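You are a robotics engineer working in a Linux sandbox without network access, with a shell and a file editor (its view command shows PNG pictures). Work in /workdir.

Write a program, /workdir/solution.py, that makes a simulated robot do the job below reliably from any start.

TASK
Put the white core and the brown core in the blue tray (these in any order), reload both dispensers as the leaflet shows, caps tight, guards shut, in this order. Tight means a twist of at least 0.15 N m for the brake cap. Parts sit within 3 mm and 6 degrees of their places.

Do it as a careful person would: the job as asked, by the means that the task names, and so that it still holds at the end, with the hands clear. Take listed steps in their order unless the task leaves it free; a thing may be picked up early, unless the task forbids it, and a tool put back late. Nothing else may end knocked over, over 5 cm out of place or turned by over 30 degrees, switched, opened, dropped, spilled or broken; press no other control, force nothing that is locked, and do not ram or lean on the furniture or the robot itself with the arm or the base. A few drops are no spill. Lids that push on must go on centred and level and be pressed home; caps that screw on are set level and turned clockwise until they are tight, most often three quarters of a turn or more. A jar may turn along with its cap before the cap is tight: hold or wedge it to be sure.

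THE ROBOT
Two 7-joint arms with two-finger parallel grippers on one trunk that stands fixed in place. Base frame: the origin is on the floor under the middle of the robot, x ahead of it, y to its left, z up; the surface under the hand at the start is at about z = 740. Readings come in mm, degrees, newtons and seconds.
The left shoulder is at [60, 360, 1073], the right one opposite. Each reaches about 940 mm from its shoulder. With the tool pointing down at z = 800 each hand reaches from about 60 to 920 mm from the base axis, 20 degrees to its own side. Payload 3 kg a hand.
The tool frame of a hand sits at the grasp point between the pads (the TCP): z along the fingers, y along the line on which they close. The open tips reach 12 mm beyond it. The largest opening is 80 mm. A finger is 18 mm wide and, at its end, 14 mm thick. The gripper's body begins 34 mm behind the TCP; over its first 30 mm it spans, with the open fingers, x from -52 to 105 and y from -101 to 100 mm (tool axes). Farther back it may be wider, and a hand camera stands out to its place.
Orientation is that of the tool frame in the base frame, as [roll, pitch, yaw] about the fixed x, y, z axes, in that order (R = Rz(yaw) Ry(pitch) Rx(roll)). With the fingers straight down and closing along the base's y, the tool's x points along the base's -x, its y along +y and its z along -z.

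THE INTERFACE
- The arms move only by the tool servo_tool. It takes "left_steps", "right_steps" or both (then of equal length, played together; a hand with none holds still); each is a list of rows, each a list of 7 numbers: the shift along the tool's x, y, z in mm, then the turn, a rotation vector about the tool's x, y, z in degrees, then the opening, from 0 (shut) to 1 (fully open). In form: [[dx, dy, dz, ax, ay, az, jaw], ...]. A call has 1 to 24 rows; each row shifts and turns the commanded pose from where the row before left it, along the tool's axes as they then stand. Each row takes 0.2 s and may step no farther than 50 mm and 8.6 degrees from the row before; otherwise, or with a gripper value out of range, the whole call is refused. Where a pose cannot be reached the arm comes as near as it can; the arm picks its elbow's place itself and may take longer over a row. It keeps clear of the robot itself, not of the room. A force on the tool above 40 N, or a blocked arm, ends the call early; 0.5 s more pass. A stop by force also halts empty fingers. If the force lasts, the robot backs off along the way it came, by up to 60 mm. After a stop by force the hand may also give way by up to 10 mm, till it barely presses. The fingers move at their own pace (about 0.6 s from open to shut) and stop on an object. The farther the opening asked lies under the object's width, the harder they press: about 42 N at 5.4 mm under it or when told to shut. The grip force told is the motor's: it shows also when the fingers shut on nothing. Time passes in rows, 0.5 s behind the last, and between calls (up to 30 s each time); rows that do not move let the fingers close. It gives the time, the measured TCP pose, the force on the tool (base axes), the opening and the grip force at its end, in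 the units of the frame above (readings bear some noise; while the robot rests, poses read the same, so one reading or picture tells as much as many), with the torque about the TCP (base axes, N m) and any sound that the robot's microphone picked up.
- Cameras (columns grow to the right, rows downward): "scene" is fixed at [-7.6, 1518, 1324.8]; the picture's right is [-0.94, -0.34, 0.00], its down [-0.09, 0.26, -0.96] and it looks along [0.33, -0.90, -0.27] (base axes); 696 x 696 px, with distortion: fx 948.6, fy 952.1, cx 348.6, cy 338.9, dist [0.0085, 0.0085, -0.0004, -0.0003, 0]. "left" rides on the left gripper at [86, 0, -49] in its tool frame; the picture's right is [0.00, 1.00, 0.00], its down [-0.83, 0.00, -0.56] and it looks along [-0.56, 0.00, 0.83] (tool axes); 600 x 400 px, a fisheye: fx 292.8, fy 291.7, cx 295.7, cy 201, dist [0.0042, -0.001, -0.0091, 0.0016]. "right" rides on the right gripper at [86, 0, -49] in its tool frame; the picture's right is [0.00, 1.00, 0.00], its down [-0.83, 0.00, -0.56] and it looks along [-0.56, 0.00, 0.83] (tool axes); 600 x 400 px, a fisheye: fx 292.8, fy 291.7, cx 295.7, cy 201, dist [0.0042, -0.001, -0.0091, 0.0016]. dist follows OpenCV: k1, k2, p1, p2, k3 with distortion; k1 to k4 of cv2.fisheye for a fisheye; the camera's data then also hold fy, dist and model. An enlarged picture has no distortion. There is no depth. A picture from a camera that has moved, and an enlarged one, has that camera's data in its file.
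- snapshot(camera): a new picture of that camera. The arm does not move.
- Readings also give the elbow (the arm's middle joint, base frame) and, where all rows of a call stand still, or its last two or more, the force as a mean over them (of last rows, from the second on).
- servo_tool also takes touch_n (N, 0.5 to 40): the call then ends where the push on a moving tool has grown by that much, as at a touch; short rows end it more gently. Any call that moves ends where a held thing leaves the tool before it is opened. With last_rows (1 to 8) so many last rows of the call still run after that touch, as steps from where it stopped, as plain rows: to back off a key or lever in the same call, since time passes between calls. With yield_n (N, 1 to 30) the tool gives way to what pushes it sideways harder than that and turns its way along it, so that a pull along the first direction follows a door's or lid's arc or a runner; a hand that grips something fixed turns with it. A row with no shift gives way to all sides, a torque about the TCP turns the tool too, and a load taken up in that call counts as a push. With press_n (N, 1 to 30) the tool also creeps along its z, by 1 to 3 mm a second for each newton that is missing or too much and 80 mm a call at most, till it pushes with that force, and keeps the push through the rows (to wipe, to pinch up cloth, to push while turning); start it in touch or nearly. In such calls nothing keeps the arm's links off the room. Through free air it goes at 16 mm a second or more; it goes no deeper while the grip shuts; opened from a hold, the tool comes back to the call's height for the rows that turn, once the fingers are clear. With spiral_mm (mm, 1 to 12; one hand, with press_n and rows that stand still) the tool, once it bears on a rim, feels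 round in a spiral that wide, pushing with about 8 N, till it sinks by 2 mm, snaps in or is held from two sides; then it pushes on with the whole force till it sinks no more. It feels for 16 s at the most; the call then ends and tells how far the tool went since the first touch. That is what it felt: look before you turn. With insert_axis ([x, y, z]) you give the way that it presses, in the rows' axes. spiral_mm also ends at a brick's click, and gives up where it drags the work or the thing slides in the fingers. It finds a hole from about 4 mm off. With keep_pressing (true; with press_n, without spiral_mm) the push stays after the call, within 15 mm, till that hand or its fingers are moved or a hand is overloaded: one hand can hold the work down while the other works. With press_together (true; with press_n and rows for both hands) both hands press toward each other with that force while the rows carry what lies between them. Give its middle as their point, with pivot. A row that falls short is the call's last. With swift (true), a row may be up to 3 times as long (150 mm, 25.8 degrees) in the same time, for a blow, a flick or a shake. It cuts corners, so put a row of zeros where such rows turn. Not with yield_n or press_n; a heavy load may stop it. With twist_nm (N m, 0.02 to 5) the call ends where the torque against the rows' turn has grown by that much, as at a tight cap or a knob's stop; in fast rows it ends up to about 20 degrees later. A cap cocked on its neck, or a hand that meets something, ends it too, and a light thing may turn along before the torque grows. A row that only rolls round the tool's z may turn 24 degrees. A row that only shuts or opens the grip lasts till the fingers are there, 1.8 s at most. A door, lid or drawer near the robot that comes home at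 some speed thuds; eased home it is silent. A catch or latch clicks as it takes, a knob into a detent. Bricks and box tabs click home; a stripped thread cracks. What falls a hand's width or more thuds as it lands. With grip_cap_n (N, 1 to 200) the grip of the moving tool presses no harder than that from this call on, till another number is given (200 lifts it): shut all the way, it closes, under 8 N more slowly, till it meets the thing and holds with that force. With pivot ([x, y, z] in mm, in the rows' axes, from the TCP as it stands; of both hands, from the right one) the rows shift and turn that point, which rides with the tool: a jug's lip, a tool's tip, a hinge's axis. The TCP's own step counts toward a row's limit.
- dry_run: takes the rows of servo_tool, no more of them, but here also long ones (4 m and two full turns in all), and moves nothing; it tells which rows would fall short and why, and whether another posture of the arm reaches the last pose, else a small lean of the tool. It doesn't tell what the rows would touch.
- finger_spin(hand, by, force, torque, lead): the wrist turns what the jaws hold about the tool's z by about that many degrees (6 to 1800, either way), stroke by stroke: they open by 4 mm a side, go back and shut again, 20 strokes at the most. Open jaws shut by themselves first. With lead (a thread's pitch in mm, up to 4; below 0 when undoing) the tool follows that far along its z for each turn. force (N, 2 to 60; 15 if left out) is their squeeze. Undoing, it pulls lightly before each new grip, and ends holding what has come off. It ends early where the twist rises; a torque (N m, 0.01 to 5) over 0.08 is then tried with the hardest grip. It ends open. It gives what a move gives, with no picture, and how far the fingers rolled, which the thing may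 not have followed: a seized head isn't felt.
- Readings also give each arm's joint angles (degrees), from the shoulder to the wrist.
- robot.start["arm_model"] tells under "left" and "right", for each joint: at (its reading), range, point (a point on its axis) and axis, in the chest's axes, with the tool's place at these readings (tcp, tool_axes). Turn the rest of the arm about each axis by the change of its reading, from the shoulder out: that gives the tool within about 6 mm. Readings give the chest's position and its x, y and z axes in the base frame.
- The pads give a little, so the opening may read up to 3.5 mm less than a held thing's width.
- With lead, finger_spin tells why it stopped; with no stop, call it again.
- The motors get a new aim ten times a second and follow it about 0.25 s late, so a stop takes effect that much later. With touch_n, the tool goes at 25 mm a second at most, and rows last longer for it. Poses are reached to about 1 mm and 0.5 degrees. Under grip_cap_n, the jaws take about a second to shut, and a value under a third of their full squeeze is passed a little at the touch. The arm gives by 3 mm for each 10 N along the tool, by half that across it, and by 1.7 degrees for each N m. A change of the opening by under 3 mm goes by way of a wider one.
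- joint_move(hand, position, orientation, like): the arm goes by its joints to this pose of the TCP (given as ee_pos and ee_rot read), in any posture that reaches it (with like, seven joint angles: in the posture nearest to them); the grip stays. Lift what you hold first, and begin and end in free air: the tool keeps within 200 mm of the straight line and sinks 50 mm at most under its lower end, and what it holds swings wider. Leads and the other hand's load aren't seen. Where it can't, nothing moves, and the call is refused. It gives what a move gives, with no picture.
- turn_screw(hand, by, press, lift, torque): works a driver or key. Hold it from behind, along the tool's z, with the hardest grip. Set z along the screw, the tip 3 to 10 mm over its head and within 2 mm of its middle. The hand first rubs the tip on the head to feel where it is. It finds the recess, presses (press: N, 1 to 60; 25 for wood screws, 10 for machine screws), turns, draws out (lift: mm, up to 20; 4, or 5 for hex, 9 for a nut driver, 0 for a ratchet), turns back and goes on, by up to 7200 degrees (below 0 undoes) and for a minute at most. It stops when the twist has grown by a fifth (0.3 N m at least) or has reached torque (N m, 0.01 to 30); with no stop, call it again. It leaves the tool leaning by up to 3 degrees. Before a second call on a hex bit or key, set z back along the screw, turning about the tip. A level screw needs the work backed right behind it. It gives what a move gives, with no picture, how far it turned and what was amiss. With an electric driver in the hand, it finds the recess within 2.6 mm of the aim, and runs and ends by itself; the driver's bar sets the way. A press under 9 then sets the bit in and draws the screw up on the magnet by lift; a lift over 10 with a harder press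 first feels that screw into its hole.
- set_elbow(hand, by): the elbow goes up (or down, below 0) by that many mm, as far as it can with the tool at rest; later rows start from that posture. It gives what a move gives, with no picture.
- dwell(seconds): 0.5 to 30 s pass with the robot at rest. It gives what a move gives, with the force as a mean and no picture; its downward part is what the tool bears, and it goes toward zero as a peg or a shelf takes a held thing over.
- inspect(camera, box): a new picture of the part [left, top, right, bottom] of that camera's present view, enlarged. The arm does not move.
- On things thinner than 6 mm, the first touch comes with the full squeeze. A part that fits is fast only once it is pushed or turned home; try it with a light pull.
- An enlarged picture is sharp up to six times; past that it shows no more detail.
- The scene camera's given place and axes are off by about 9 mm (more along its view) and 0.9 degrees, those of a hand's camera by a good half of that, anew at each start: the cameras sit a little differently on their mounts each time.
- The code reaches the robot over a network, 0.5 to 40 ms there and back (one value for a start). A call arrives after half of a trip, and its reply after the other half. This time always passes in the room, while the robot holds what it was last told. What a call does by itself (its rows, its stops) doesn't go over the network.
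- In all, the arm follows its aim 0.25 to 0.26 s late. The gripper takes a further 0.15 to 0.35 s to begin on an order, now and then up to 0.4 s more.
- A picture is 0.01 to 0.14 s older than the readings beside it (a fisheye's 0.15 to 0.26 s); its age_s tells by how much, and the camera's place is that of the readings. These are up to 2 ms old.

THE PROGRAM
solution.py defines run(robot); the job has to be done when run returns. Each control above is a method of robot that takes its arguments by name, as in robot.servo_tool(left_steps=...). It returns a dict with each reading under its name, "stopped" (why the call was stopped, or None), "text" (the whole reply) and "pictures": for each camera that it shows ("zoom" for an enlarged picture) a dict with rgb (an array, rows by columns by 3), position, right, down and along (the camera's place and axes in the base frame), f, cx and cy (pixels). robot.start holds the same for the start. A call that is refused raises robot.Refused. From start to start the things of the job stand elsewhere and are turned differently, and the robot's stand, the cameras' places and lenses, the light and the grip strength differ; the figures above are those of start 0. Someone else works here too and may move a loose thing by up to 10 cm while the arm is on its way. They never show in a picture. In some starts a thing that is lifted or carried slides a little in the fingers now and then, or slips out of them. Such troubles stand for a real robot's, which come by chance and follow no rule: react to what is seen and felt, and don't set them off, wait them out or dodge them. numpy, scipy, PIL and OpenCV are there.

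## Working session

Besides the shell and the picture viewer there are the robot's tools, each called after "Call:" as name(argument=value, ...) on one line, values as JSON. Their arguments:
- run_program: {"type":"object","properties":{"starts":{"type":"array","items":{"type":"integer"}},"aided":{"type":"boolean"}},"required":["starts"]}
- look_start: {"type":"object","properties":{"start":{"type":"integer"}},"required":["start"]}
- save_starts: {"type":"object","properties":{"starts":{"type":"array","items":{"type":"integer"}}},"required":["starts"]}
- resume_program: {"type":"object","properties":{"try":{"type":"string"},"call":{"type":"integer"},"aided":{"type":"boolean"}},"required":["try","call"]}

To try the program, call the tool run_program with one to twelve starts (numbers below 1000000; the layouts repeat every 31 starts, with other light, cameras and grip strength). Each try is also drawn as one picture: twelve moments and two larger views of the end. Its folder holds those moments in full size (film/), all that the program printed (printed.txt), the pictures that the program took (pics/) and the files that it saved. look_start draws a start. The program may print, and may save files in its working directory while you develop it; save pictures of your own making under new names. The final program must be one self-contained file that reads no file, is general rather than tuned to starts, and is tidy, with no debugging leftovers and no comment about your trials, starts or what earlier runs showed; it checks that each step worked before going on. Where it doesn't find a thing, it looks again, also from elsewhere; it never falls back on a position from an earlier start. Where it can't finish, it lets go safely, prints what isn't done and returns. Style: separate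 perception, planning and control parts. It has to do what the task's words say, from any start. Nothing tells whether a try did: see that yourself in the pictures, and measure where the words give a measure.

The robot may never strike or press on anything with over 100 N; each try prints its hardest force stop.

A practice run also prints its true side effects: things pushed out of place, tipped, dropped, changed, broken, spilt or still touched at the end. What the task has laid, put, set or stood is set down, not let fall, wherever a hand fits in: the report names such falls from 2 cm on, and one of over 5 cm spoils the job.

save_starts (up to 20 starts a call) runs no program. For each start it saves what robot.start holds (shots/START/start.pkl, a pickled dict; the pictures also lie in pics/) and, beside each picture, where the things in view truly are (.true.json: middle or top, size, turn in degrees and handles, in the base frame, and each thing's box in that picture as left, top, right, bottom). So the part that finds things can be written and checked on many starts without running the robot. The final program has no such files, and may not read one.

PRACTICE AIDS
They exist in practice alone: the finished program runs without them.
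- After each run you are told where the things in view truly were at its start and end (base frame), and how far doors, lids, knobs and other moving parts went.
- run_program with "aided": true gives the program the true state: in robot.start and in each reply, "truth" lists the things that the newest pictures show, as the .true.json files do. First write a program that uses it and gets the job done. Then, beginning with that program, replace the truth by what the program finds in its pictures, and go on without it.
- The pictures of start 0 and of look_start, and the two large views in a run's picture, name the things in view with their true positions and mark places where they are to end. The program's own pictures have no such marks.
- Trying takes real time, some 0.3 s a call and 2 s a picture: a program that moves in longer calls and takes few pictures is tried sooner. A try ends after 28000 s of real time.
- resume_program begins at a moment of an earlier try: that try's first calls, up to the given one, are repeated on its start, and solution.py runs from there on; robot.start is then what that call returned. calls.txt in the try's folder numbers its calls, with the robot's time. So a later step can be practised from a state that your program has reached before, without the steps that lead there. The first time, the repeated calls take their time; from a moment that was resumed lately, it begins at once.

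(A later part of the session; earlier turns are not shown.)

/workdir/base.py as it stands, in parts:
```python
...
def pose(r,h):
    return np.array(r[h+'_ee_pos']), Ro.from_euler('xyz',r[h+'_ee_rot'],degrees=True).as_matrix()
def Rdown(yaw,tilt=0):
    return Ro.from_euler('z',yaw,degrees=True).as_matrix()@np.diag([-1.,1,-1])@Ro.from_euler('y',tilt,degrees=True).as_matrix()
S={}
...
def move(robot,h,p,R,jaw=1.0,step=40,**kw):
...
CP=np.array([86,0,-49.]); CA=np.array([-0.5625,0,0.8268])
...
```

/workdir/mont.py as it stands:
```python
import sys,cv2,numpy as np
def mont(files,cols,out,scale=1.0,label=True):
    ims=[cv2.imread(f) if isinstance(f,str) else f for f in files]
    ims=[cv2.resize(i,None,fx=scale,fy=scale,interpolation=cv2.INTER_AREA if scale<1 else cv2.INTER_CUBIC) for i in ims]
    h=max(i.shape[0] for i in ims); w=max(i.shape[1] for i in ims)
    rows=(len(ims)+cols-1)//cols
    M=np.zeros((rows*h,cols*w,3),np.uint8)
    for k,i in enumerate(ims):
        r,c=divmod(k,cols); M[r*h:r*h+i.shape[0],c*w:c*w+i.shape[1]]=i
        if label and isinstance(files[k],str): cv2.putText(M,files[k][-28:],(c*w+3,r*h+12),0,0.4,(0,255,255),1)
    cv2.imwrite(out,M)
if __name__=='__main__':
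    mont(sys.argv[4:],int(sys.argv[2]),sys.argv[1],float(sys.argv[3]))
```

Call:
run_program(starts=[0], aided=true)

```text
start 0: the program ran to its end; ended at 48 s after 44 calls; force stops 0; side effects: none; picture: runs/006_start0/film.png
truly, at the start (base frame, mm): white core middle [520.0, 263.0, 770.0], turned -128.0 degrees; scrap tray top [644.0, -443.0, 744.0], turned -86.0 degrees; brown core middle [441.0, -454.0, 770.0], turned -81.0 degrees; orange hand dispenser middle [496.0, 302.0, 770.0], turned 32.0 degrees; pressure roller middle [562.0, 32.0, 748.0], turned 88.0 degrees; yellow refill roll middle [504.0, -150.0, 757.0], turned 90.0 degrees; teal hand dispenser middle [434.0, -409.0, 770.0], turned 9.0 degrees; pressure roller middle [459.0, -239.0, 772.0], turned -68.0 degrees; red refill roll middle [485.0, 11.0, 757.0], turned -81.0 degrees; brake cap middle [823.0, 240.0, 751.0], turned 174.0 degrees; brake cap middle [684.0, 218.0, 751.0], turned 122.0 degrees; teal hand dispenser guard middle [506.0, -345.0, 770.0], turned to 70.0 degrees (shut 14.0, open 70.0); blue tray middle [644.0, -443.0, 755.0], turned -86.0 degrees; orange hand dispenser guard middle [539.0, 389.0, 770.0], turned to 70.0 degrees (shut 14.0, open 70.0); leaflet middle [890.0, -83.0, 873.0], turned -90.0 degrees
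truly, at the end (base frame, mm): white core middle [520.0, 263.0, 770.0], turned -128.0 degrees; scrap tray top [644.0, -443.0, 744.0], turned -86.0 degrees; brown core middle [441.0, -454.0, 770.0], turned -81.0 degrees; orange hand dispenser middle [496.0, 302.0, 770.0], turned 32.0 degrees; pressure roller middle [562.0, 32.0, 748.0], turned 88.0 degrees; yellow refill roll middle [504.0, -150.0, 757.0], turned 90.0 degrees; teal hand dispenser middle [434.0, -409.0, 770.0], turned 9.0 degrees; pressure roller middle [459.0, -239.0, 772.0], turned -68.0 degrees; red refill roll middle [485.0, 11.0, 757.0], turned -81.0 degrees; brake cap middle [823.0, 240.0, 751.0], turned 174.0 degrees; brake cap middle [684.0, 218.0, 751.0], turned 122.0 degrees; teal hand dispenser guard middle [506.0, -345.0, 770.0], turned to 70.0 degrees (shut 14.0, open 70.0); leaflet middle [890.0, -83.0, 873.0], turned -90.0 degrees; orange hand dispenser guard middle [539.0, 389.0, 770.0], turned to 70.0 degrees (shut 14.0, open 70.0); blue tray middle [644.0, -443.0, 755.0], turned -86.0 degrees
truly, parts that move: teal hand dispenser guard turns from 14 (shut) to 70 (open) degrees: 70 at the start, 70 to 70 on the way, 70 at the end; orange hand dispenser guard turns from 14 (shut) to 70 (open) degrees: 70 at the start, 70 to 70 on the way, 70 at the end
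aches the last pose from here)', 'right hand would fall short': 'row 1 (row 1: the arm would meet the other arm; short by 234.0 mm and 0.0 degrees; no clear posture reaches the last pose from here)', 'truth': [{'name': 'white core', 'centre': [520.0, 263.0, 770.0], 'size': [85.0, 85.0, 36.0], 'yaw': -128.0, 'tilt': 0, 'foot_top_z': [752.0, 788.0]}, {'name': 'scrap tray', 'top': [644.0, -443.0, 744.0], 'size': [209.0, 109.0], 'yaw': -86.0}, {'name': 'brown core', 'centre': [441.0, -454.0, 770.0], 'size': [85.0, 85.0, 36.0], 'yaw': -81.0, 'tilt': 0, 'foot_top_z': [752.0, 788.0]}, {'name': 'orange hand dispenser', 'centre': [496.0, 302.0, 770.0], 'size': [88.0, 178.0, 61.0], 'yaw': 32.0, 'tilt': 0, 'foot_top_z': [740.0, 801.0]}, {'name': 'pressure roller', 'centre': [562.0, 32.0, 748.0], 'size': [17.0, 17.0, 36.0], 'yaw': 88.0, 'tilt': 90, 'foot_top_z': [737.0, 759.0]}, {'name': 'yellow refill roll', 'centre': [504.0, -150.0, 757.0], 'size': [120.0, 120.0, 35.0], 'yaw': 90.0, 'tilt': 0, 'foot_top_z': [740.0, 775.0]}, {'name': 'teal hand dispenser', 'centre': [434.0, -409.0, 770.0], 'size': [88.0, 178.0, 61.0], 'yaw': 9.0, 'tilt': 0, 'foot_top_z': [740.0, 801.0]}, {'name': 'pressure roller', 'centre': [459.0, -239.0, 772.0], 'size': [17.0, 17.0, 36.0], 'yaw': -68.0, 'tilt': 0, 'foot_top_z': [754.0, 790.0]}, {'name': 'red refill roll', 'centre': [485.0, 11.0, 757.0], 'size': [120.0, 120.0, 35.0], 'yaw': -81.0, 'tilt': 0, 'foot_top_z': [740.0, 775.0]}, {'name': 'brake cap', 'centre': [823.0, 240.0, 751.0], 'size': [86.0, 86.0, 23.0], 'yaw': 174.0, 'tilt': 0, 'foot_top_z': [740.0, 763.0]}, {'name': 'brake cap', 'centre': [684.0, 218.0, 751.0], 'size': [86.0, 86.0, 23.0], 'yaw': 122.0, 'tilt': 0, 'foot_top_z': [740.0, 763.0]}, {'name': 'teal hand dispenser guard', 'centre': [506.0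, -345.0, 770.0], 'handles': [[566.0, -352.0, 772.0]], 'moves': 'turns', 'axis': [0.0, 0.0, 1.0], 'pivot': [446.0, -360.0, 765.0], 'now': 70.0, 'shut_open': [14.0, 70.0]}, {'name': 'leaflet', 'centre': [890.0, -83.0, 873.0], 'size': [420.0, 193.0, 265.0], 'yaw': -90.0, 'tilt': 0, 'foot_top_z': [740.0, 1005.0]}, {'name': 'orange hand dispenser guard', 'centre': [539.0, 389.0, 770.0], 'handles': [[596.0, 405.0, 772.0]], 'moves': 'turns', 'axis': [0.0, 0.0, 1.0], 'pivot': [489.0, 352.0, 765.0], 'now': 70.0, 'shut_open': [14.0, 70.0]}, {'name': 'blue tray', 'centre': [644.0, -443.0, 755.0], 'size': [215.0, 115.0, 30.0], 'yaw': -86.0, 'tilt': 0, 'foot_top_z': [740.0, 770.0]}], 'pictures': {}}
```

```bash
cd /workdir; head -30 runs/006_start0/printed.txt; Z=(runs/006_start0/pics/*zoom.png); python3 mont.py v/a.png 3 1 ${Z[@]}
```

```text
t=1.8 right p=[599.1, -120.9, 901.5] r=[-179.9, 0.0, 180.0] F=[0.9, 0.1, 0.1] T=[0.04, -0.01, -0.01] w=79.9 g=0.1 stop=None
rel [0.3, 0, 0] [ 1.   0.3 -0.1] [180.0, 0.0, 180.0]
rel [0.3, 0, 0] [0. 0. 0.] [180.0, 0.0, 180.0]
rel [0.3, 0, 0] [0. 0. 0.] [180.0, 0.0, 180.0]
rel [-0.3, 0, 0] [-0.2  0.  -1.1] [180.0, 0.0, 180.0]
rel [-0.3, 0, 0] [0. 0. 0.] [180.0, 0.0, 180.0]
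rel [0, 0.5, 0] [-0.3  1.  -0.1] [180.0, 0.0, 180.0]
rel [0, 0.5, 0] [0. 0. 0.] [180.0, 0.0, 180.0]
rel [0, -0.5, 0] [0. 0. 0.] [180.0, 0.0, 180.0]
rel [0, -0.5, 0] [ 0.4 -1.   0.1] [180.0, 0.0, 180.0]
rel [0, 0, -0.5] [-1.  -0.3 -0.7] [180.0, 0.0, 180.0]
rel [0, 0, -0.5] [0. 0. 0.] [180.0, 0.0, 180.0]
rel [0, 0, 0.5] [ 0.7  1.4 -0.2] [180.0, 0.0, 180.0]
rel [1, 0, 0] [ 1.2 -0.7  1. ] [180.0, 0.0, 180.0]
rel [-1, 0, 0] [-0.8 -0.5 -0.1] [180.0, 0.0, 180.0]
rel [2, 0, 0] [ 1.8  1.  -0.9] [180.0, 0.0, 180.0]
rel [-2, 0, 0] [-0.9 -0.6 -0.1] [180.0, 0.0, 180.0]
rel [0, 0, -10] [-1.1 -0.3 -9.4] [180.0, 0.0, 180.0]
rel [0, 0, -10] [  0.6   1.1 -10.5] [180.0, 0.0, 180.0]
rel [0, 0, -10] [-0.1 -0.3 -9.3] [180.0, 0.0, 180.0]
rel [0, 0, -10] [ -0.3   0.5 -10.5] [180.0, 0.0, -179.9]
rel [0, 0, -10] [ 0.1 -0.1 -9.7] [180.0, 0.0, 180.0]
rel [0, 0, 25] [ 0.  -0.1 24.5] [180.0, 0.0, 180.0]
rel [0, 0, 25] [ 0.4  0.1 26. ] [180.0, 0.0, 180.0]
t=27.5 right p=[558.3, -170.2, 999.8] r=[179.9, 0.1, 180.0] F=[0.5, 0.5, -1.1] T=[0.03, 0.02, 0.04] w=79.9 g=0.1 stop=None
t=30.4 left p=[560.1, 149.8, 1059.8] r=[-180.0, -0.1, 89.8] F=[-0.4, 0.6, -0.4] T=[0.0, 0.0, -0.01] w=80.2 g=0.1 stop=None
t=32.5 left p=[560.0, 120.6, 1085.2] r=[179.8, 56.1, 90.0] F=[0.7, -0.1, -0.4] T=[0.0, 0.02, 0.03] w=80.2 g=0.1 stop=None
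t=37.1 right p=[561.1, -171.1, 999.4] r=[179.8, -0.1, -90.0] F=[-0.8, 0.2, -0.3] T=[-0.03, -0.01, -0.02] w=23.5 g=0.1 stop=None
t=40.5 right p=[559.7, -169.5, 1000.2] r=[-179.7, 0.2, -135.0] F=[0.4, -0.4, -0.3] T=[0.0, 0.01, 0.0] w=80.2 g=0.1 stop=None
t=43.8 right p=[561.3, -120.5, 1000.8] r=[-179.9, -0.1, 180.0] F=[0.1, -1.0, -0.6] T=[-0.01, 0.03, 0.0] w=23.9 g=0.1 stop=None
```

View /workdir/v/a.png

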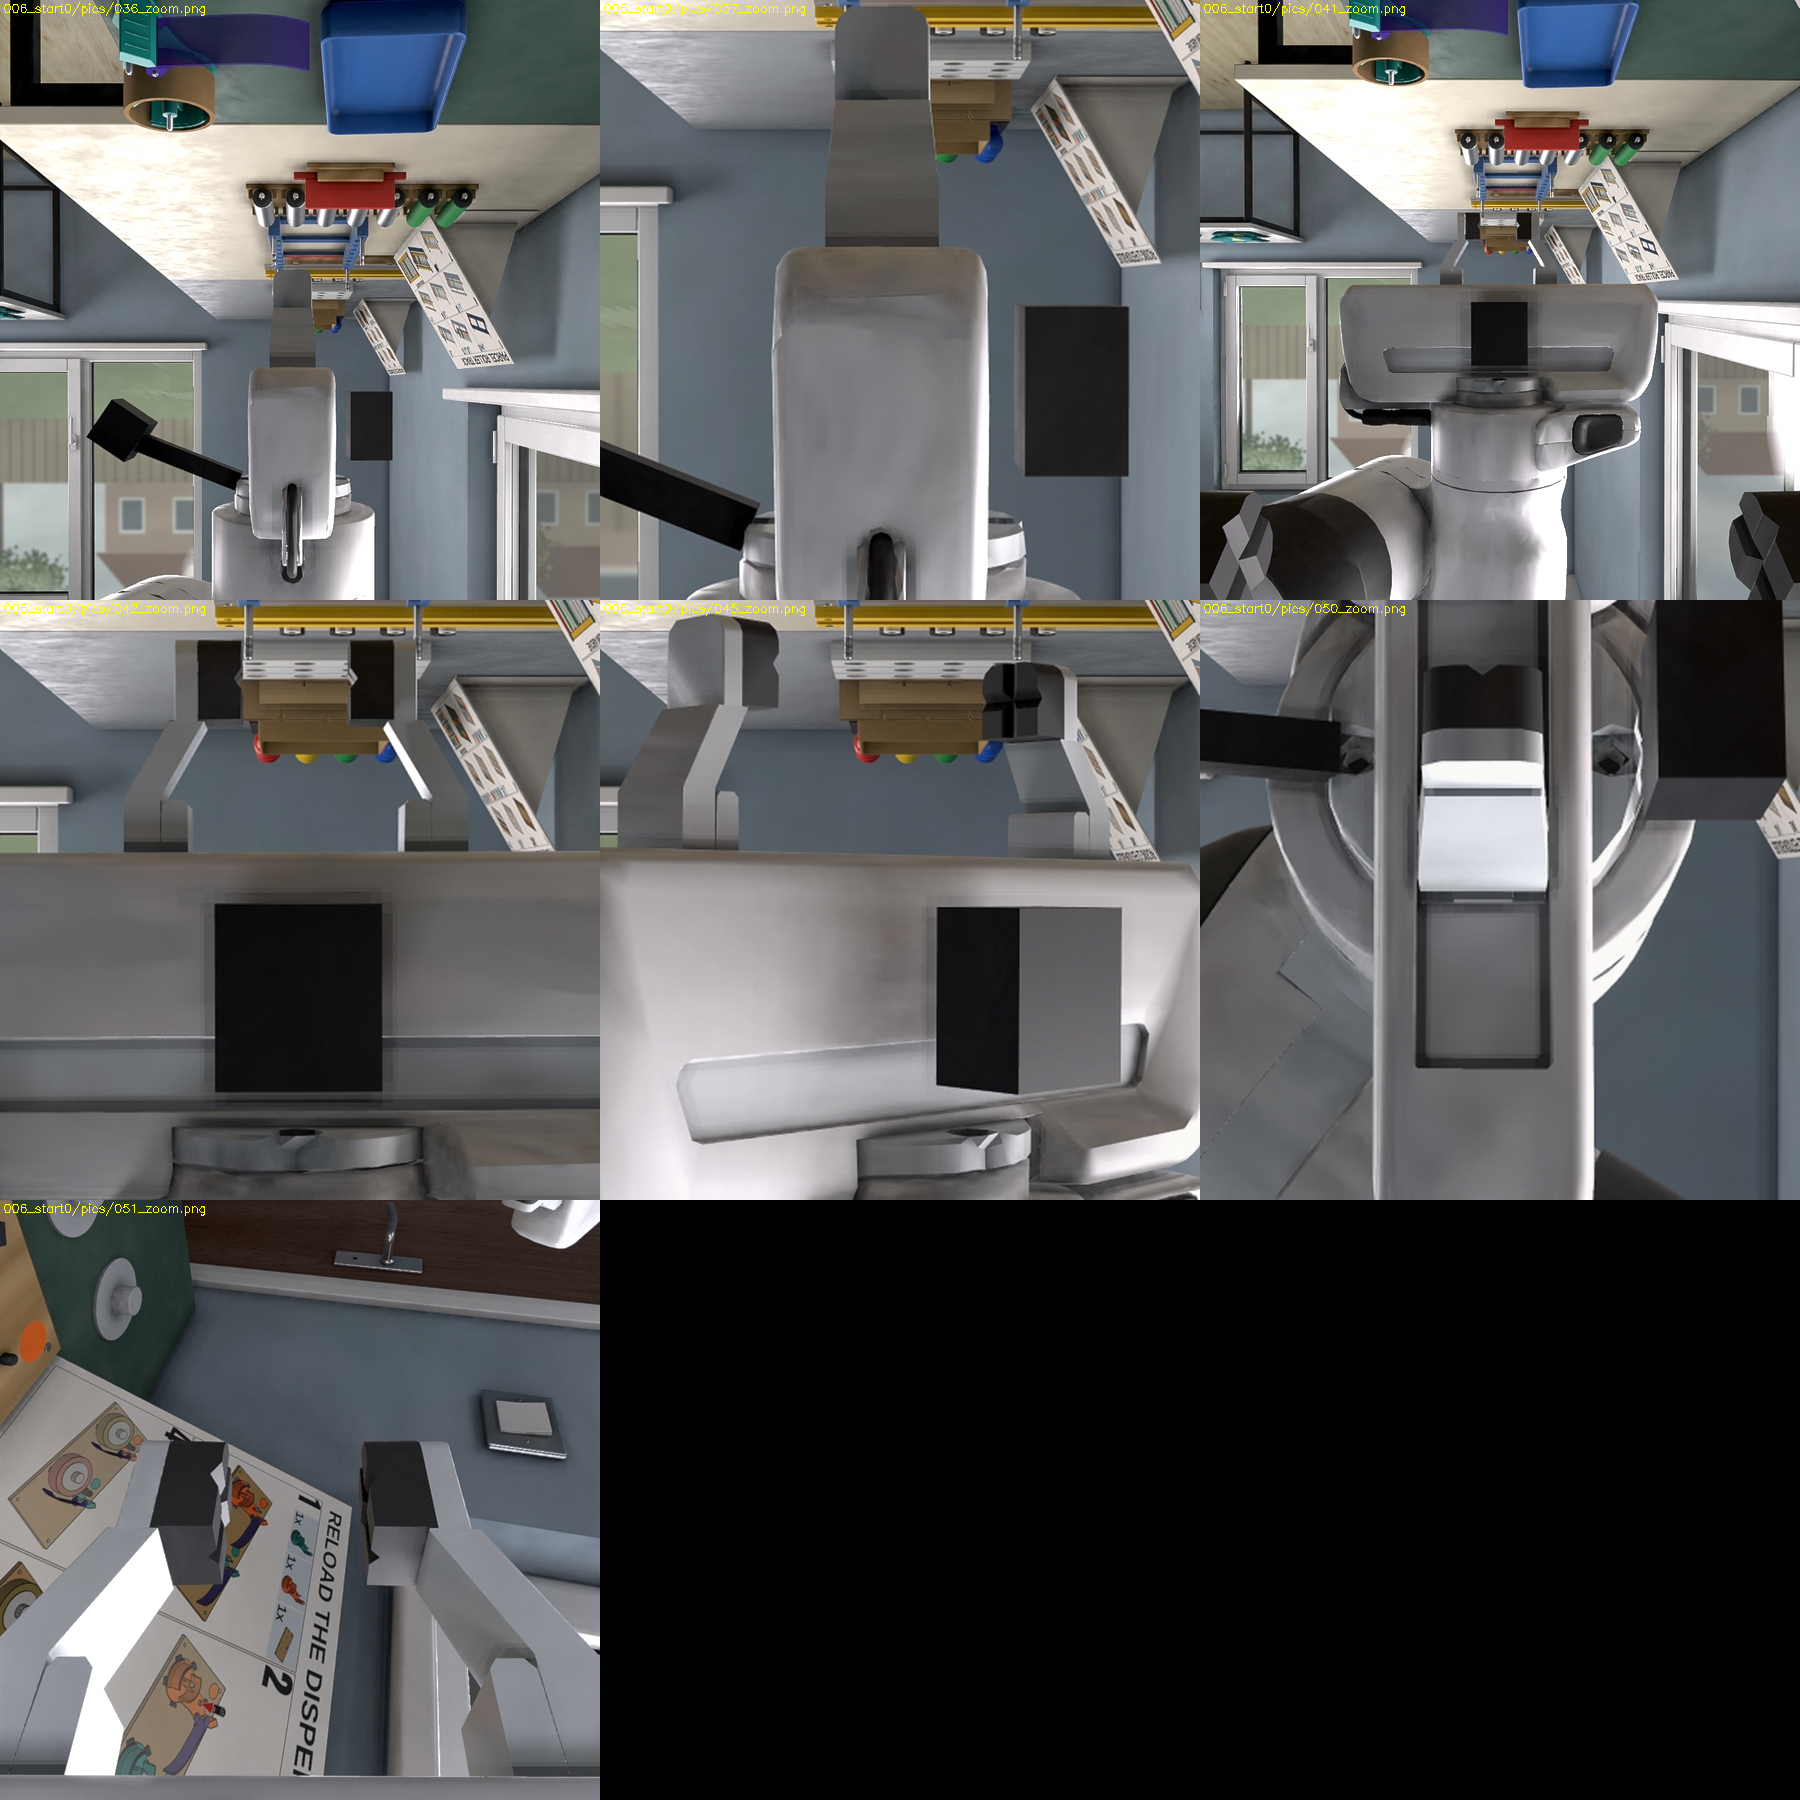

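```bash
cd /workdir; cat > ex.py <<'E'
D=[]
def shot(robot,h,box,tag):
    r=robot.inspect(camera=h,box=box) if box else robot.snapshot(camera=h)
    D.append(dict(h=h,tag=tag,pic=r['pictures']['zoom' if box else h],r={k:v for k,v in S['r'].items() if k not in('pictures',)}))
def rel(robot,h,d,n=1,jaw=1.0,still=2,**kw):
    p,R=pose(S['r'],h)
    rows=[[float(x) for x in R.T@np.array(d)/n]+[0,0,0,jaw]]*n+[[0,0,0,0,0,0,jaw]]*still
    S['r']=robot.servo_tool(**{h+'_steps':rows},**kw)
def run(robot):
    S['r']=robot.start
    R=Rdown(0,34.2)
    move(robot,'right',np.array([757,-110,930])-R@CP,R)
    S['r']=robot.dwell(seconds=1)
    shot(robot,'right',[246,151,346,251],[0,0,0])
    for d in ([.3,0,0],[.3,0,0],[.3,0,0],[.3,0,0],[.3,0,0],[-.3,0,0],[-.3,0,0],[-.3,0,0],[0,.5,0],[0,.5,0],[0,.5,0],[0,-.5,0],[0,-.5,0],[1,0,0],[-1,0,0],[2,0,0],[-2,0,0],[0,3,0],[0,-3,0],[0,0,-5],[0,0,5],[0,0,-20],[0,0,20]):
        rel(robot,'right',d)
        shot(robot,'right',[246,151,346,251],d)
    pickle.dump(D,open('D.pkl','wb'))
E
cat base.py ex.py > solution.py
```

```text
(no output)
```

Call:
run_program(starts=[0], aided=true)

```text
start 0: the program ran to its end; ended at 34 s after 49 calls; force stops 0; side effects: none; picture: runs/007_start0/film.png
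truly, at the start (base frame, mm): white core middle [520.0, 263.0, 770.0], turned -128.0 degrees; scrap tray top [644.0, -443.0, 744.0], turned -86.0 degrees; brown core middle [441.0, -454.0, 770.0], turned -81.0 degrees; orange hand dispenser middle [496.0, 302.0, 770.0], turned 32.0 degrees; pressure roller middle [562.0, 32.0, 748.0], turned 88.0 degrees; yellow refill roll middle [504.0, -150.0, 757.0], turned 90.0 degrees; teal hand dispenser middle [434.0, -409.0, 770.0], turned 9.0 degrees; pressure roller middle [459.0, -239.0, 772.0], turned -68.0 degrees; red refill roll middle [485.0, 11.0, 757.0], turned -81.0 degrees; brake cap middle [823.0, 240.0, 751.0], turned 174.0 degrees; brake cap middle [684.0, 218.0, 751.0], turned 122.0 degrees; teal hand dispenser guard middle [506.0, -345.0, 770.0], turned to 70.0 degrees (shut 14.0, open 70.0); blue tray middle [644.0, -443.0, 755.0], turned -86.0 degrees; orange hand dispenser guard middle [539.0, 389.0, 770.0], turned to 70.0 degrees (shut 14.0, open 70.0); leaflet middle [890.0, -83.0, 873.0], turned -90.0 degrees
truly, at the end (base frame, mm): white core middle [520.0, 263.0, 770.0], turned -128.0 degrees; scrap tray top [644.0, -443.0, 744.0], turned -86.0 degrees; brown core middle [441.0, -454.0, 770.0], turned -81.0 degrees; orange hand dispenser middle [496.0, 302.0, 770.0], turned 32.0 degrees; pressure roller middle [562.0, 32.0, 748.0], turned 88.0 degrees; yellow refill roll middle [504.0, -150.0, 757.0], turned 90.0 degrees; teal hand dispenser middle [434.0, -409.0, 770.0], turned 9.0 degrees; pressure roller middle [459.0, -239.0, 772.0], turned -68.0 degrees; red refill roll middle [485.0, 11.0, 757.0], turned -81.0 degrees; brake cap middle [823.0, 240.0, 751.0], turned 174.0 degrees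; brake cap middle [684.0, 218.0, 751.0], turned 122.0 degrees; leaflet middle [890.0, -83.0, 873.0], turned -90.0 degrees; teal hand dispenser guard middle [506.0, -345.0, 770.0], turned to 70.0 degrees (shut 14.0, open 70.0); blue tray middle [644.0, -443.0, 755.0], turned -86.0 degrees; orange hand dispenser guard middle [539.0, 389.0, 770.0], turned to 70.0 degrees (shut 14.0, open 70.0)
truly, parts that move: teal hand dispenser guard turns from 14 (shut) to 70 (open) degrees: 70 at the start, 70 to 70 on the way, 70 at the end; orange hand dispenser guard turns from 14 (shut) to 70 (open) degrees: 70 at the start, 70 to 70 on the way, 70 at the end
t=2.5 right p=[743.4, -160.0, 883.2] r=[179.9, -25.7, 179.9] F=[0.2, -0.3, -0.9] T=[0.02, 0.02, 0.06] w=79.9 g=0.1 stop=None
```

```bash
cd /workdir; python3 - <<'E'
import pickle,cv2,numpy as np
np.set_printoptions(precision=2,suppress=True,linewidth=200)
D=pickle.load(open('runs/007_start0/D.pkl','rb'))
g=lambda d: cv2.GaussianBlur(cv2.cvtColor(d['pic']['rgb'],cv2.COLOR_RGB2GRAY).astype(np.float32),(0,0),1.5)
g0=g(D[0]); c=np.zeros(3); p0=np.array(D[0]['r']['right_ee_pos']); 
P=D[0]['pic']; h=P['position'][2]-752; print(P['f'],h,P['cx'],P['cy'])
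for d in D:
    c=c+d['tag']; W=np.eye(2,3,dtype=np.float32)
    W[0,2]=-c[1]*P['f']/h; W[1,2]=-c[0]*P['f']/h; s=h/(h+c[2]); W[0,0]=W[1,1]=s; W[:,2]+=300*(1-s)
    try: cc,W=cv2.findTransformECC(g0,g(d),W,cv2.MOTION_AFFINE,(3,100,1e-6))
    except Exception: print('x'); continue
    m=W@[300,300,1]-300; s=np.sqrt(np.linalg.det(W[:,:2]))
    print('cmd',c,'read',np.array(d['r']['right_ee_pos'])-p0,'cam',d['pic']['position']-P['position'],'ax',(d['pic']['along']-P['along'])[:2]*h,'seen',np.array([-m[1]*h/P['f']/s,-m[0]*h/P['f']/s,h/s-h]),d['r']['right_joint angles'][:4])
E
```

```text
1717.4 211.29999999999995 297.9 299.8
cmd [0. 0. 0.] read [0. 0. 0.] cam [0. 0. 0.] ax [0. 0.] seen [-0.  0.  0.] [12.9, 71.9, 4.6, 28.2]
cmd [0.3 0.  0. ] read [ 0.  -0.1  0. ] cam [-0.1  0.  -0.1] ax [ 0.   -0.04] seen [-0.03 -0.01 -0.21] [13.2, 74.0, 4.3, 24.4]
cmd [0.6 0.  0. ] read [-0.4  0.9  0. ] cam [-0.3  0.9  0.1] ax [-0.08 -0.04] seen [-0.37  0.72  0.14] [13.1, 71.2, 4.3, 29.5]
cmd [0.9 0.  0. ] read [-0.2  0.8  0.4] cam [-0.1  0.7  0.5] ax [-0.13 -0.06] seen [-0.22  0.62  0.34] [13.1, 72.4, 4.5, 27.2]
cmd [1.2 0.  0. ] read [0.  0.6 0.1] cam [0.  0.5 0.2] ax [ 0.06 -0.02] seen [0.08 0.59 0.04] [13.1, 73.3, 4.6, 25.6]
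cmd [1.5 0.  0. ] read [0.  0.6 0.1] cam [0.  0.5 0.1] ax [ 0.06 -0.02] seen [0.07 0.57 0.02] [13.1, 73.3, 4.6, 25.6]
cmd [1.2 0.  0. ] read [0.  0.6 0.1] cam [0.  0.5 0.1] ax [ 0.06 -0.02] seen [0.07 0.58 0.03] [13.1, 73.3, 4.6, 25.6]
cmd [0.9 0.  0. ] read [0.  0.6 0.1] cam [0.  0.5 0.1] ax [ 0.06 -0.02] seen [0.07 0.56 0.03] [13.1, 73.3, 4.6, 25.6]
cmd [0.6 0.  0. ] read [0.  0.6 0.1] cam [0.  0.5 0.1] ax [ 0.06 -0.02] seen [0.06 0.57 0.03] [13.1, 73.3, 4.6, 25.6]
cmd [0.6 0.5 0. ] read [0.  0.6 0.1] cam [0.  0.6 0.2] ax [ 0.04 -0.04] seen [0.05 0.54 0.11] [13.1, 72.6, 4.5, 26.9]
cmd [0.6 1.  0. ] read [-0.5  1.6  0.1] cam [-0.7  1.5 -0.1] ax [ 0.19 -0.02] seen [-0.29  1.5  -0.19] [13.3, 74.8, 4.6, 23.0]
cmd [0.6 1.5 0. ] read [-0.5  1.6  0.1] cam [-0.7  1.5 -0.1] ax [ 0.19 -0.02] seen [-0.29  1.51 -0.21] [13.3, 74.7, 4.6, 23.0]
cmd [0.6 1.  0. ] read [-0.3  2.1 -0.8] cam [-0.1  2.2 -0.7] ax [ 0.08 -0.02] seen [-0.08  1.9  -0.58] [13.1, 72.7, 4.8, 26.8]
cmd [0.6 0.5 0. ] read [0.1 1.1 0.1] cam [-0.1  0.9  0.2] ax [0.15 0.  ] seen [0.02 0.87 0.26] [12.9, 71.9, 4.9, 28.3]
cmd [1.6 0.5 0. ] read [0.1 1.1 0.2] cam [-0.1  0.9  0.3] ax [0.15 0.  ] seen [0.09 0.85 0.42] [12.9, 71.9, 4.9, 28.3]
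cmd [0.6 0.5 0. ] read [-1.   0.5  0.2] cam [-0.9  0.5  0.3] ax [-0.17 -0.08] seen [-1.05  0.45  0.42] [12.6, 70.0, 5.3, 31.8]
cmd [2.6 0.5 0. ] read [-0.2  0.8  0. ] cam [-0.3  0.7 -0.1] ax [-0.02 -0.04] seen [-0.12  0.67  0.1 ] [12.8, 71.5, 5.3, 28.9]
cmd [0.6 0.5 0. ] read [-0.2  0.8  0.1] cam [-0.3  0.7  0. ] ax [ 0.02 -0.02] seen [-0.08  0.66  0.21] [12.8, 71.5, 5.3, 29.0]
cmd [0.6 3.5 0. ] read [-0.8  4.1  0.2] cam [-0.7  4.1  0. ] ax [0.23 0.04] seen [-0.36  3.87  0.03] [13.1, 72.3, 5.4, 27.6]
cmd [0.6 0.5 0. ] read [-1.2  1.8 -0.1] cam [-1.1  2.   0. ] ax [ 0.   -0.02] seen [-1.18  1.74  0.06] [12.7, 70.0, 5.3, 31.8]
cmd [ 0.6  0.5 -5. ] read [-1.1  2.  -4.4] cam [-1.   2.1 -4.2] ax [-0.13  0.  ] seen [-1.75  1.82 -3.54] [12.8, 70.3, 5.3, 31.9]
cmd [0.6 0.5 0. ] read [-1.3  1.9 -0.2] cam [-1.3  2.1  0.3] ax [-0.17 -0.11] seen [-1.2   1.8   0.26] [12.8, 70.2, 5.3, 31.4]
cmd [  0.6   0.5 -20. ] read [ -1.5   2.1 -19.7] cam [ -1.4   1.9 -19.8] ax [-0.02 -0.11] seen [ -4.15   1.75 -18.9 ] [12.7, 70.1, 5.2, 34.5]
cmd [0.6 0.5 0. ] read [-1.8  2.   0.1] cam [-1.8  1.9  0.1] ax [-0.02 -0.06] seen [-1.63  1.82  0.1 ] [12.7, 69.2, 5.3, 33.3]
```

```bash
mkdir -p /workdir/src; cd /workdir; cat > src/a_geometry.py <<'E'
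"""Reload two hand tape dispensers as the leaflet shows.

Parts of this file: geometry and part models, perception, planning, control, the job.
Lengths are in mm and angles in degrees; a pose is a 4 x 4 matrix in the base frame.
"""
import cv2
import numpy as np
from scipy.optimize import least_squares
from scipy.spatial.transform import Rotation

# ======================================================================== geometry

UP = np.array([0.0, 0.0, 1.0])


class Trouble(Exception):
    """A step did not work out; it may be tried again."""


def rot(axis, degrees):
    return Rotation.from_euler(axis, degrees, degrees=True).as_matrix()


def rotvec(R):
    return Rotation.from_matrix(R).as_rotvec(degrees=True)


def from_rotvec(v):
    return Rotation.from_rotvec(v, degrees=True).as_matrix()


def pose(p=(0, 0, 0), R=None):
    T = np.eye(4)
    T[:3, 3] = p
    if R is not None:
        T[:3, :3] = R
    return T


def flat(x, y, z, yaw=0.0):
    """Pose of a thing that stands upright."""
    return pose((x, y, z), rot("z", yaw))


def shifted(T, shift):
    return pose(T[:3, 3] + shift, T[:3, :3])


def inv(T):
    return pose(-T[:3, :3].T @ T[:3, 3], T[:3, :3].T)


def apply(T, points):
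    return np.asarray(points, float) @ T[:3, :3].T + T[:3, 3]


def unit(v):
    v = np.asarray(v, float)
    return v / np.maximum(np.linalg.norm(v, axis=-1, keepdims=True), 1e-9)


def wrap(degrees):
    return (degrees + 180.0) % 360.0 - 180.0


def heading(degrees):
    a = np.radians(degrees)
    return np.stack([np.cos(a), np.sin(a), np.zeros_like(a)], axis=-1)


def bearing(v):
    return float(np.degrees(np.arctan2(v[1], v[0])))


def yaw_of(T):
    return bearing(T[:3, 0])


def angle_between(a, b):
    return float(np.degrees(np.arccos(np.clip(unit(a) @ unit(b), -1, 1))))


def tilt_of(T):
    return angle_between(T[:3, 2], UP)


def gap_xy(a, b):
    return float(np.linalg.norm(np.asarray(a)[:2] - np.asarray(b)[:2]))


def turn_between(a, b):
    """The smallest rotation that takes direction a to direction b."""
    return from_rotvec(unit(np.cross(a, b)) * angle_between(a, b))


def pointing_down(yaw, lean=0.0):
    """Tool axes with the fingers down. At yaw 0 the camera is on the robot's side; lean raises it."""
    return rot("z", yaw) @ np.diag([-1.0, 1.0, -1.0]) @ rot("y", lean)


def ring(radius, z, count=48, start=0.0, end=360.0, centre=(0, 0)):
    a = np.linspace(start, end, count, endpoint=(end - start) < 360)
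    return heading(a) * radius + [centre[0], centre[1], z]


def prism(outline, z0, z1):
    outline = np.asarray(outline, float)[:, :2]
    return np.vstack([np.c_[outline, np.full(len(outline), z)] for z in (z0, z1)])


def rectangle(length, width, centre=(0, 0), yaw=0.0):
    corners = np.array([[1, 1, 0], [-1, 1, 0], [-1, -1, 0], [1, -1, 0]]) * [length / 2, width / 2, 0]
    return apply(flat(centre[0], centre[1], 0, yaw), corners)[:, :2]

E
cat > src/c_view.py <<'E'

# ======================================================================== perception: pictures


class View:
    """A picture and its camera. `mount` corrects the camera's stated place, in its own axes."""

    def __init__(self, picture, mount=None):
        self.rgb = np.asarray(picture["rgb"])
        self.f, self.cx, self.cy = picture["f"], picture["cx"], picture["cy"]
        self.fy = picture.get("fy", self.f)
        self.fisheye = np.asarray(picture["dist"], float) if picture.get("model") == "fisheye" else None
        axes = np.column_stack([picture["right"], picture["down"], picture["along"]])
        self.stated = pose(picture["position"], Rotation.from_matrix(axes).as_matrix())
        self.pose = self.stated if mount is None else self.stated @ mount
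        self.smooth = cv2.GaussianBlur(self.rgb.astype(np.float32), (0, 0), 0.7)
        self.hidden = np.zeros(self.rgb.shape[:2], np.uint8)

    @property
    def eye(self):
        return self.pose[:3, 3]

    def project(self, points, camera=None):
        """Pixel places of base-frame points."""
        q = apply(inv(self.pose if camera is None else camera), points)
        if self.fisheye is None:
            scale = 1.0 / np.maximum(q[..., 2], 1.0)
        else:
            r = np.maximum(np.hypot(q[..., 0], q[..., 1]), 1e-9)
            t = np.arctan2(r, q[..., 2])
            scale = t * (1 + sum(k * t ** (2 * i + 2) for i, k in enumerate(self.fisheye))) / r
        return np.stack([self.cx + self.f * q[..., 0] * scale, self.cy + self.fy * q[..., 1] * scale], -1)

    def rays(self, pixels):
        xy = (np.asarray(pixels, float) - [self.cx, self.cy]) / [self.f, self.fy]
        if self.fisheye is None:
            d = np.concatenate([xy, np.ones_like(xy[..., :1])], -1)
        else:
            r = np.maximum(np.linalg.norm(xy, axis=-1, keepdims=True), 1e-9)
            t = r
            for _ in range(5):
                t = r / (1 + sum(k * t ** (2 * i + 2) for i, k in enumerate(self.fisheye)))
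            d = np.concatenate([xy / r * np.sin(t), np.cos(t)], -1)
        return unit(d) @ self.pose[:3, :3].T

    def at_height(self, pixels, z):
        d = self.rays(pixels)
        return self.eye + d * ((z - self.eye[2]) / d[..., 2:3])

    def shows(self, pixels, margin=2):
        """Which of these pixel places lie in the picture and are not covered by the hand."""
        h, w = self.hidden.shape
        u, v = pixels[..., 0], pixels[..., 1]
        ok = (u >= margin) & (u < w - 1 - margin) & (v >= margin) & (v < h - 1 - margin)
        return ok & (self.hidden[np.clip(v, 0, h - 1).astype(int), np.clip(u, 0, w - 1).astype(int)] == 0)

    def sample(self, pixels, image=None):
        grid = np.asarray(pixels, np.float32)
        return cv2.remap(self.smooth if image is None else image, grid[..., 0], grid[..., 1],
                         cv2.INTER_LINEAR, borderMode=cv2.BORDER_REPLICATE)


class TopView:
    """A picture redrawn as a map of the level plane at height z: rows along x, columns along y."""

    def __init__(self, view, z, low, high, step):
        self.low, self.step, self.z = np.asarray(low, float)[:2], step, z
        x, y = np.meshgrid(np.arange(low[0], high[0], step), np.arange(low[1], high[1], step), indexing="ij")
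        self.points = np.dstack([x, y, np.full_like(x, z)])
        pixels = view.project(self.points)
        self.rgb = view.sample(pixels)
        self.seen = view.shows(pixels)

    def place(self, row, column):
        return np.array([*(self.low + np.array([row, column]) * self.step), self.z])

    def cell(self, points):
        """(column, row) of base-frame points."""
        return ((np.asarray(points)[..., :2] - self.low) / self.step)[..., ::-1]

E
cat > dev.py <<'E'
import glob,pickle,json,sys
for f in sorted(glob.glob('/workdir/src/*.py')): exec(compile(open(f).read(),f,'exec'))
np.set_printoptions(precision=2,suppress=True,linewidth=200)
from mont import mont
def save(name,rgb): cv2.imwrite('/workdir/v/'+name,np.clip(rgb,0,255).astype(np.uint8)[...,::-1])
def bgr(rgb): return np.ascontiguousarray(np.clip(rgb,0,255).astype(np.uint8)[...,::-1])
def loadpic(path):
    d=json.load(open(path.replace('.png','.json'))); d['rgb']=cv2.imread(path)[...,::-1].copy(); return d
def grid(t,every=10,T=None):
    im=bgr(t.rgb); lo=t.low
    for k in (0,1):
        a=np.ceil(lo[k]/every)*every
        while (a-lo[k])/t.step<im.shape[k]:
            i=int(round((a-lo[k])/t.step))
            if k==0: im[i,::4]=255; cv2.putText(im,str(int(a)),(0,i),0,0.35,(0,255,255),1)
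            else: im[::4,i]=255; cv2.putText(im,str(int(a)),(i,10),0,0.35,(0,255,255),1)
            a+=every
    return im
E
python3 - <<'E'
exec(open('dev.py').read())
D=pickle.load(open('runs/005_start0/D.pkl','rb'))
ims=[grid(TopView(View(D[i]['pic']),752,(570,-310),(800,140),0.25),20) for i in (0,11)]
mont(ims,1,'v/a.png',1)
E
```

```text
(no output)
```

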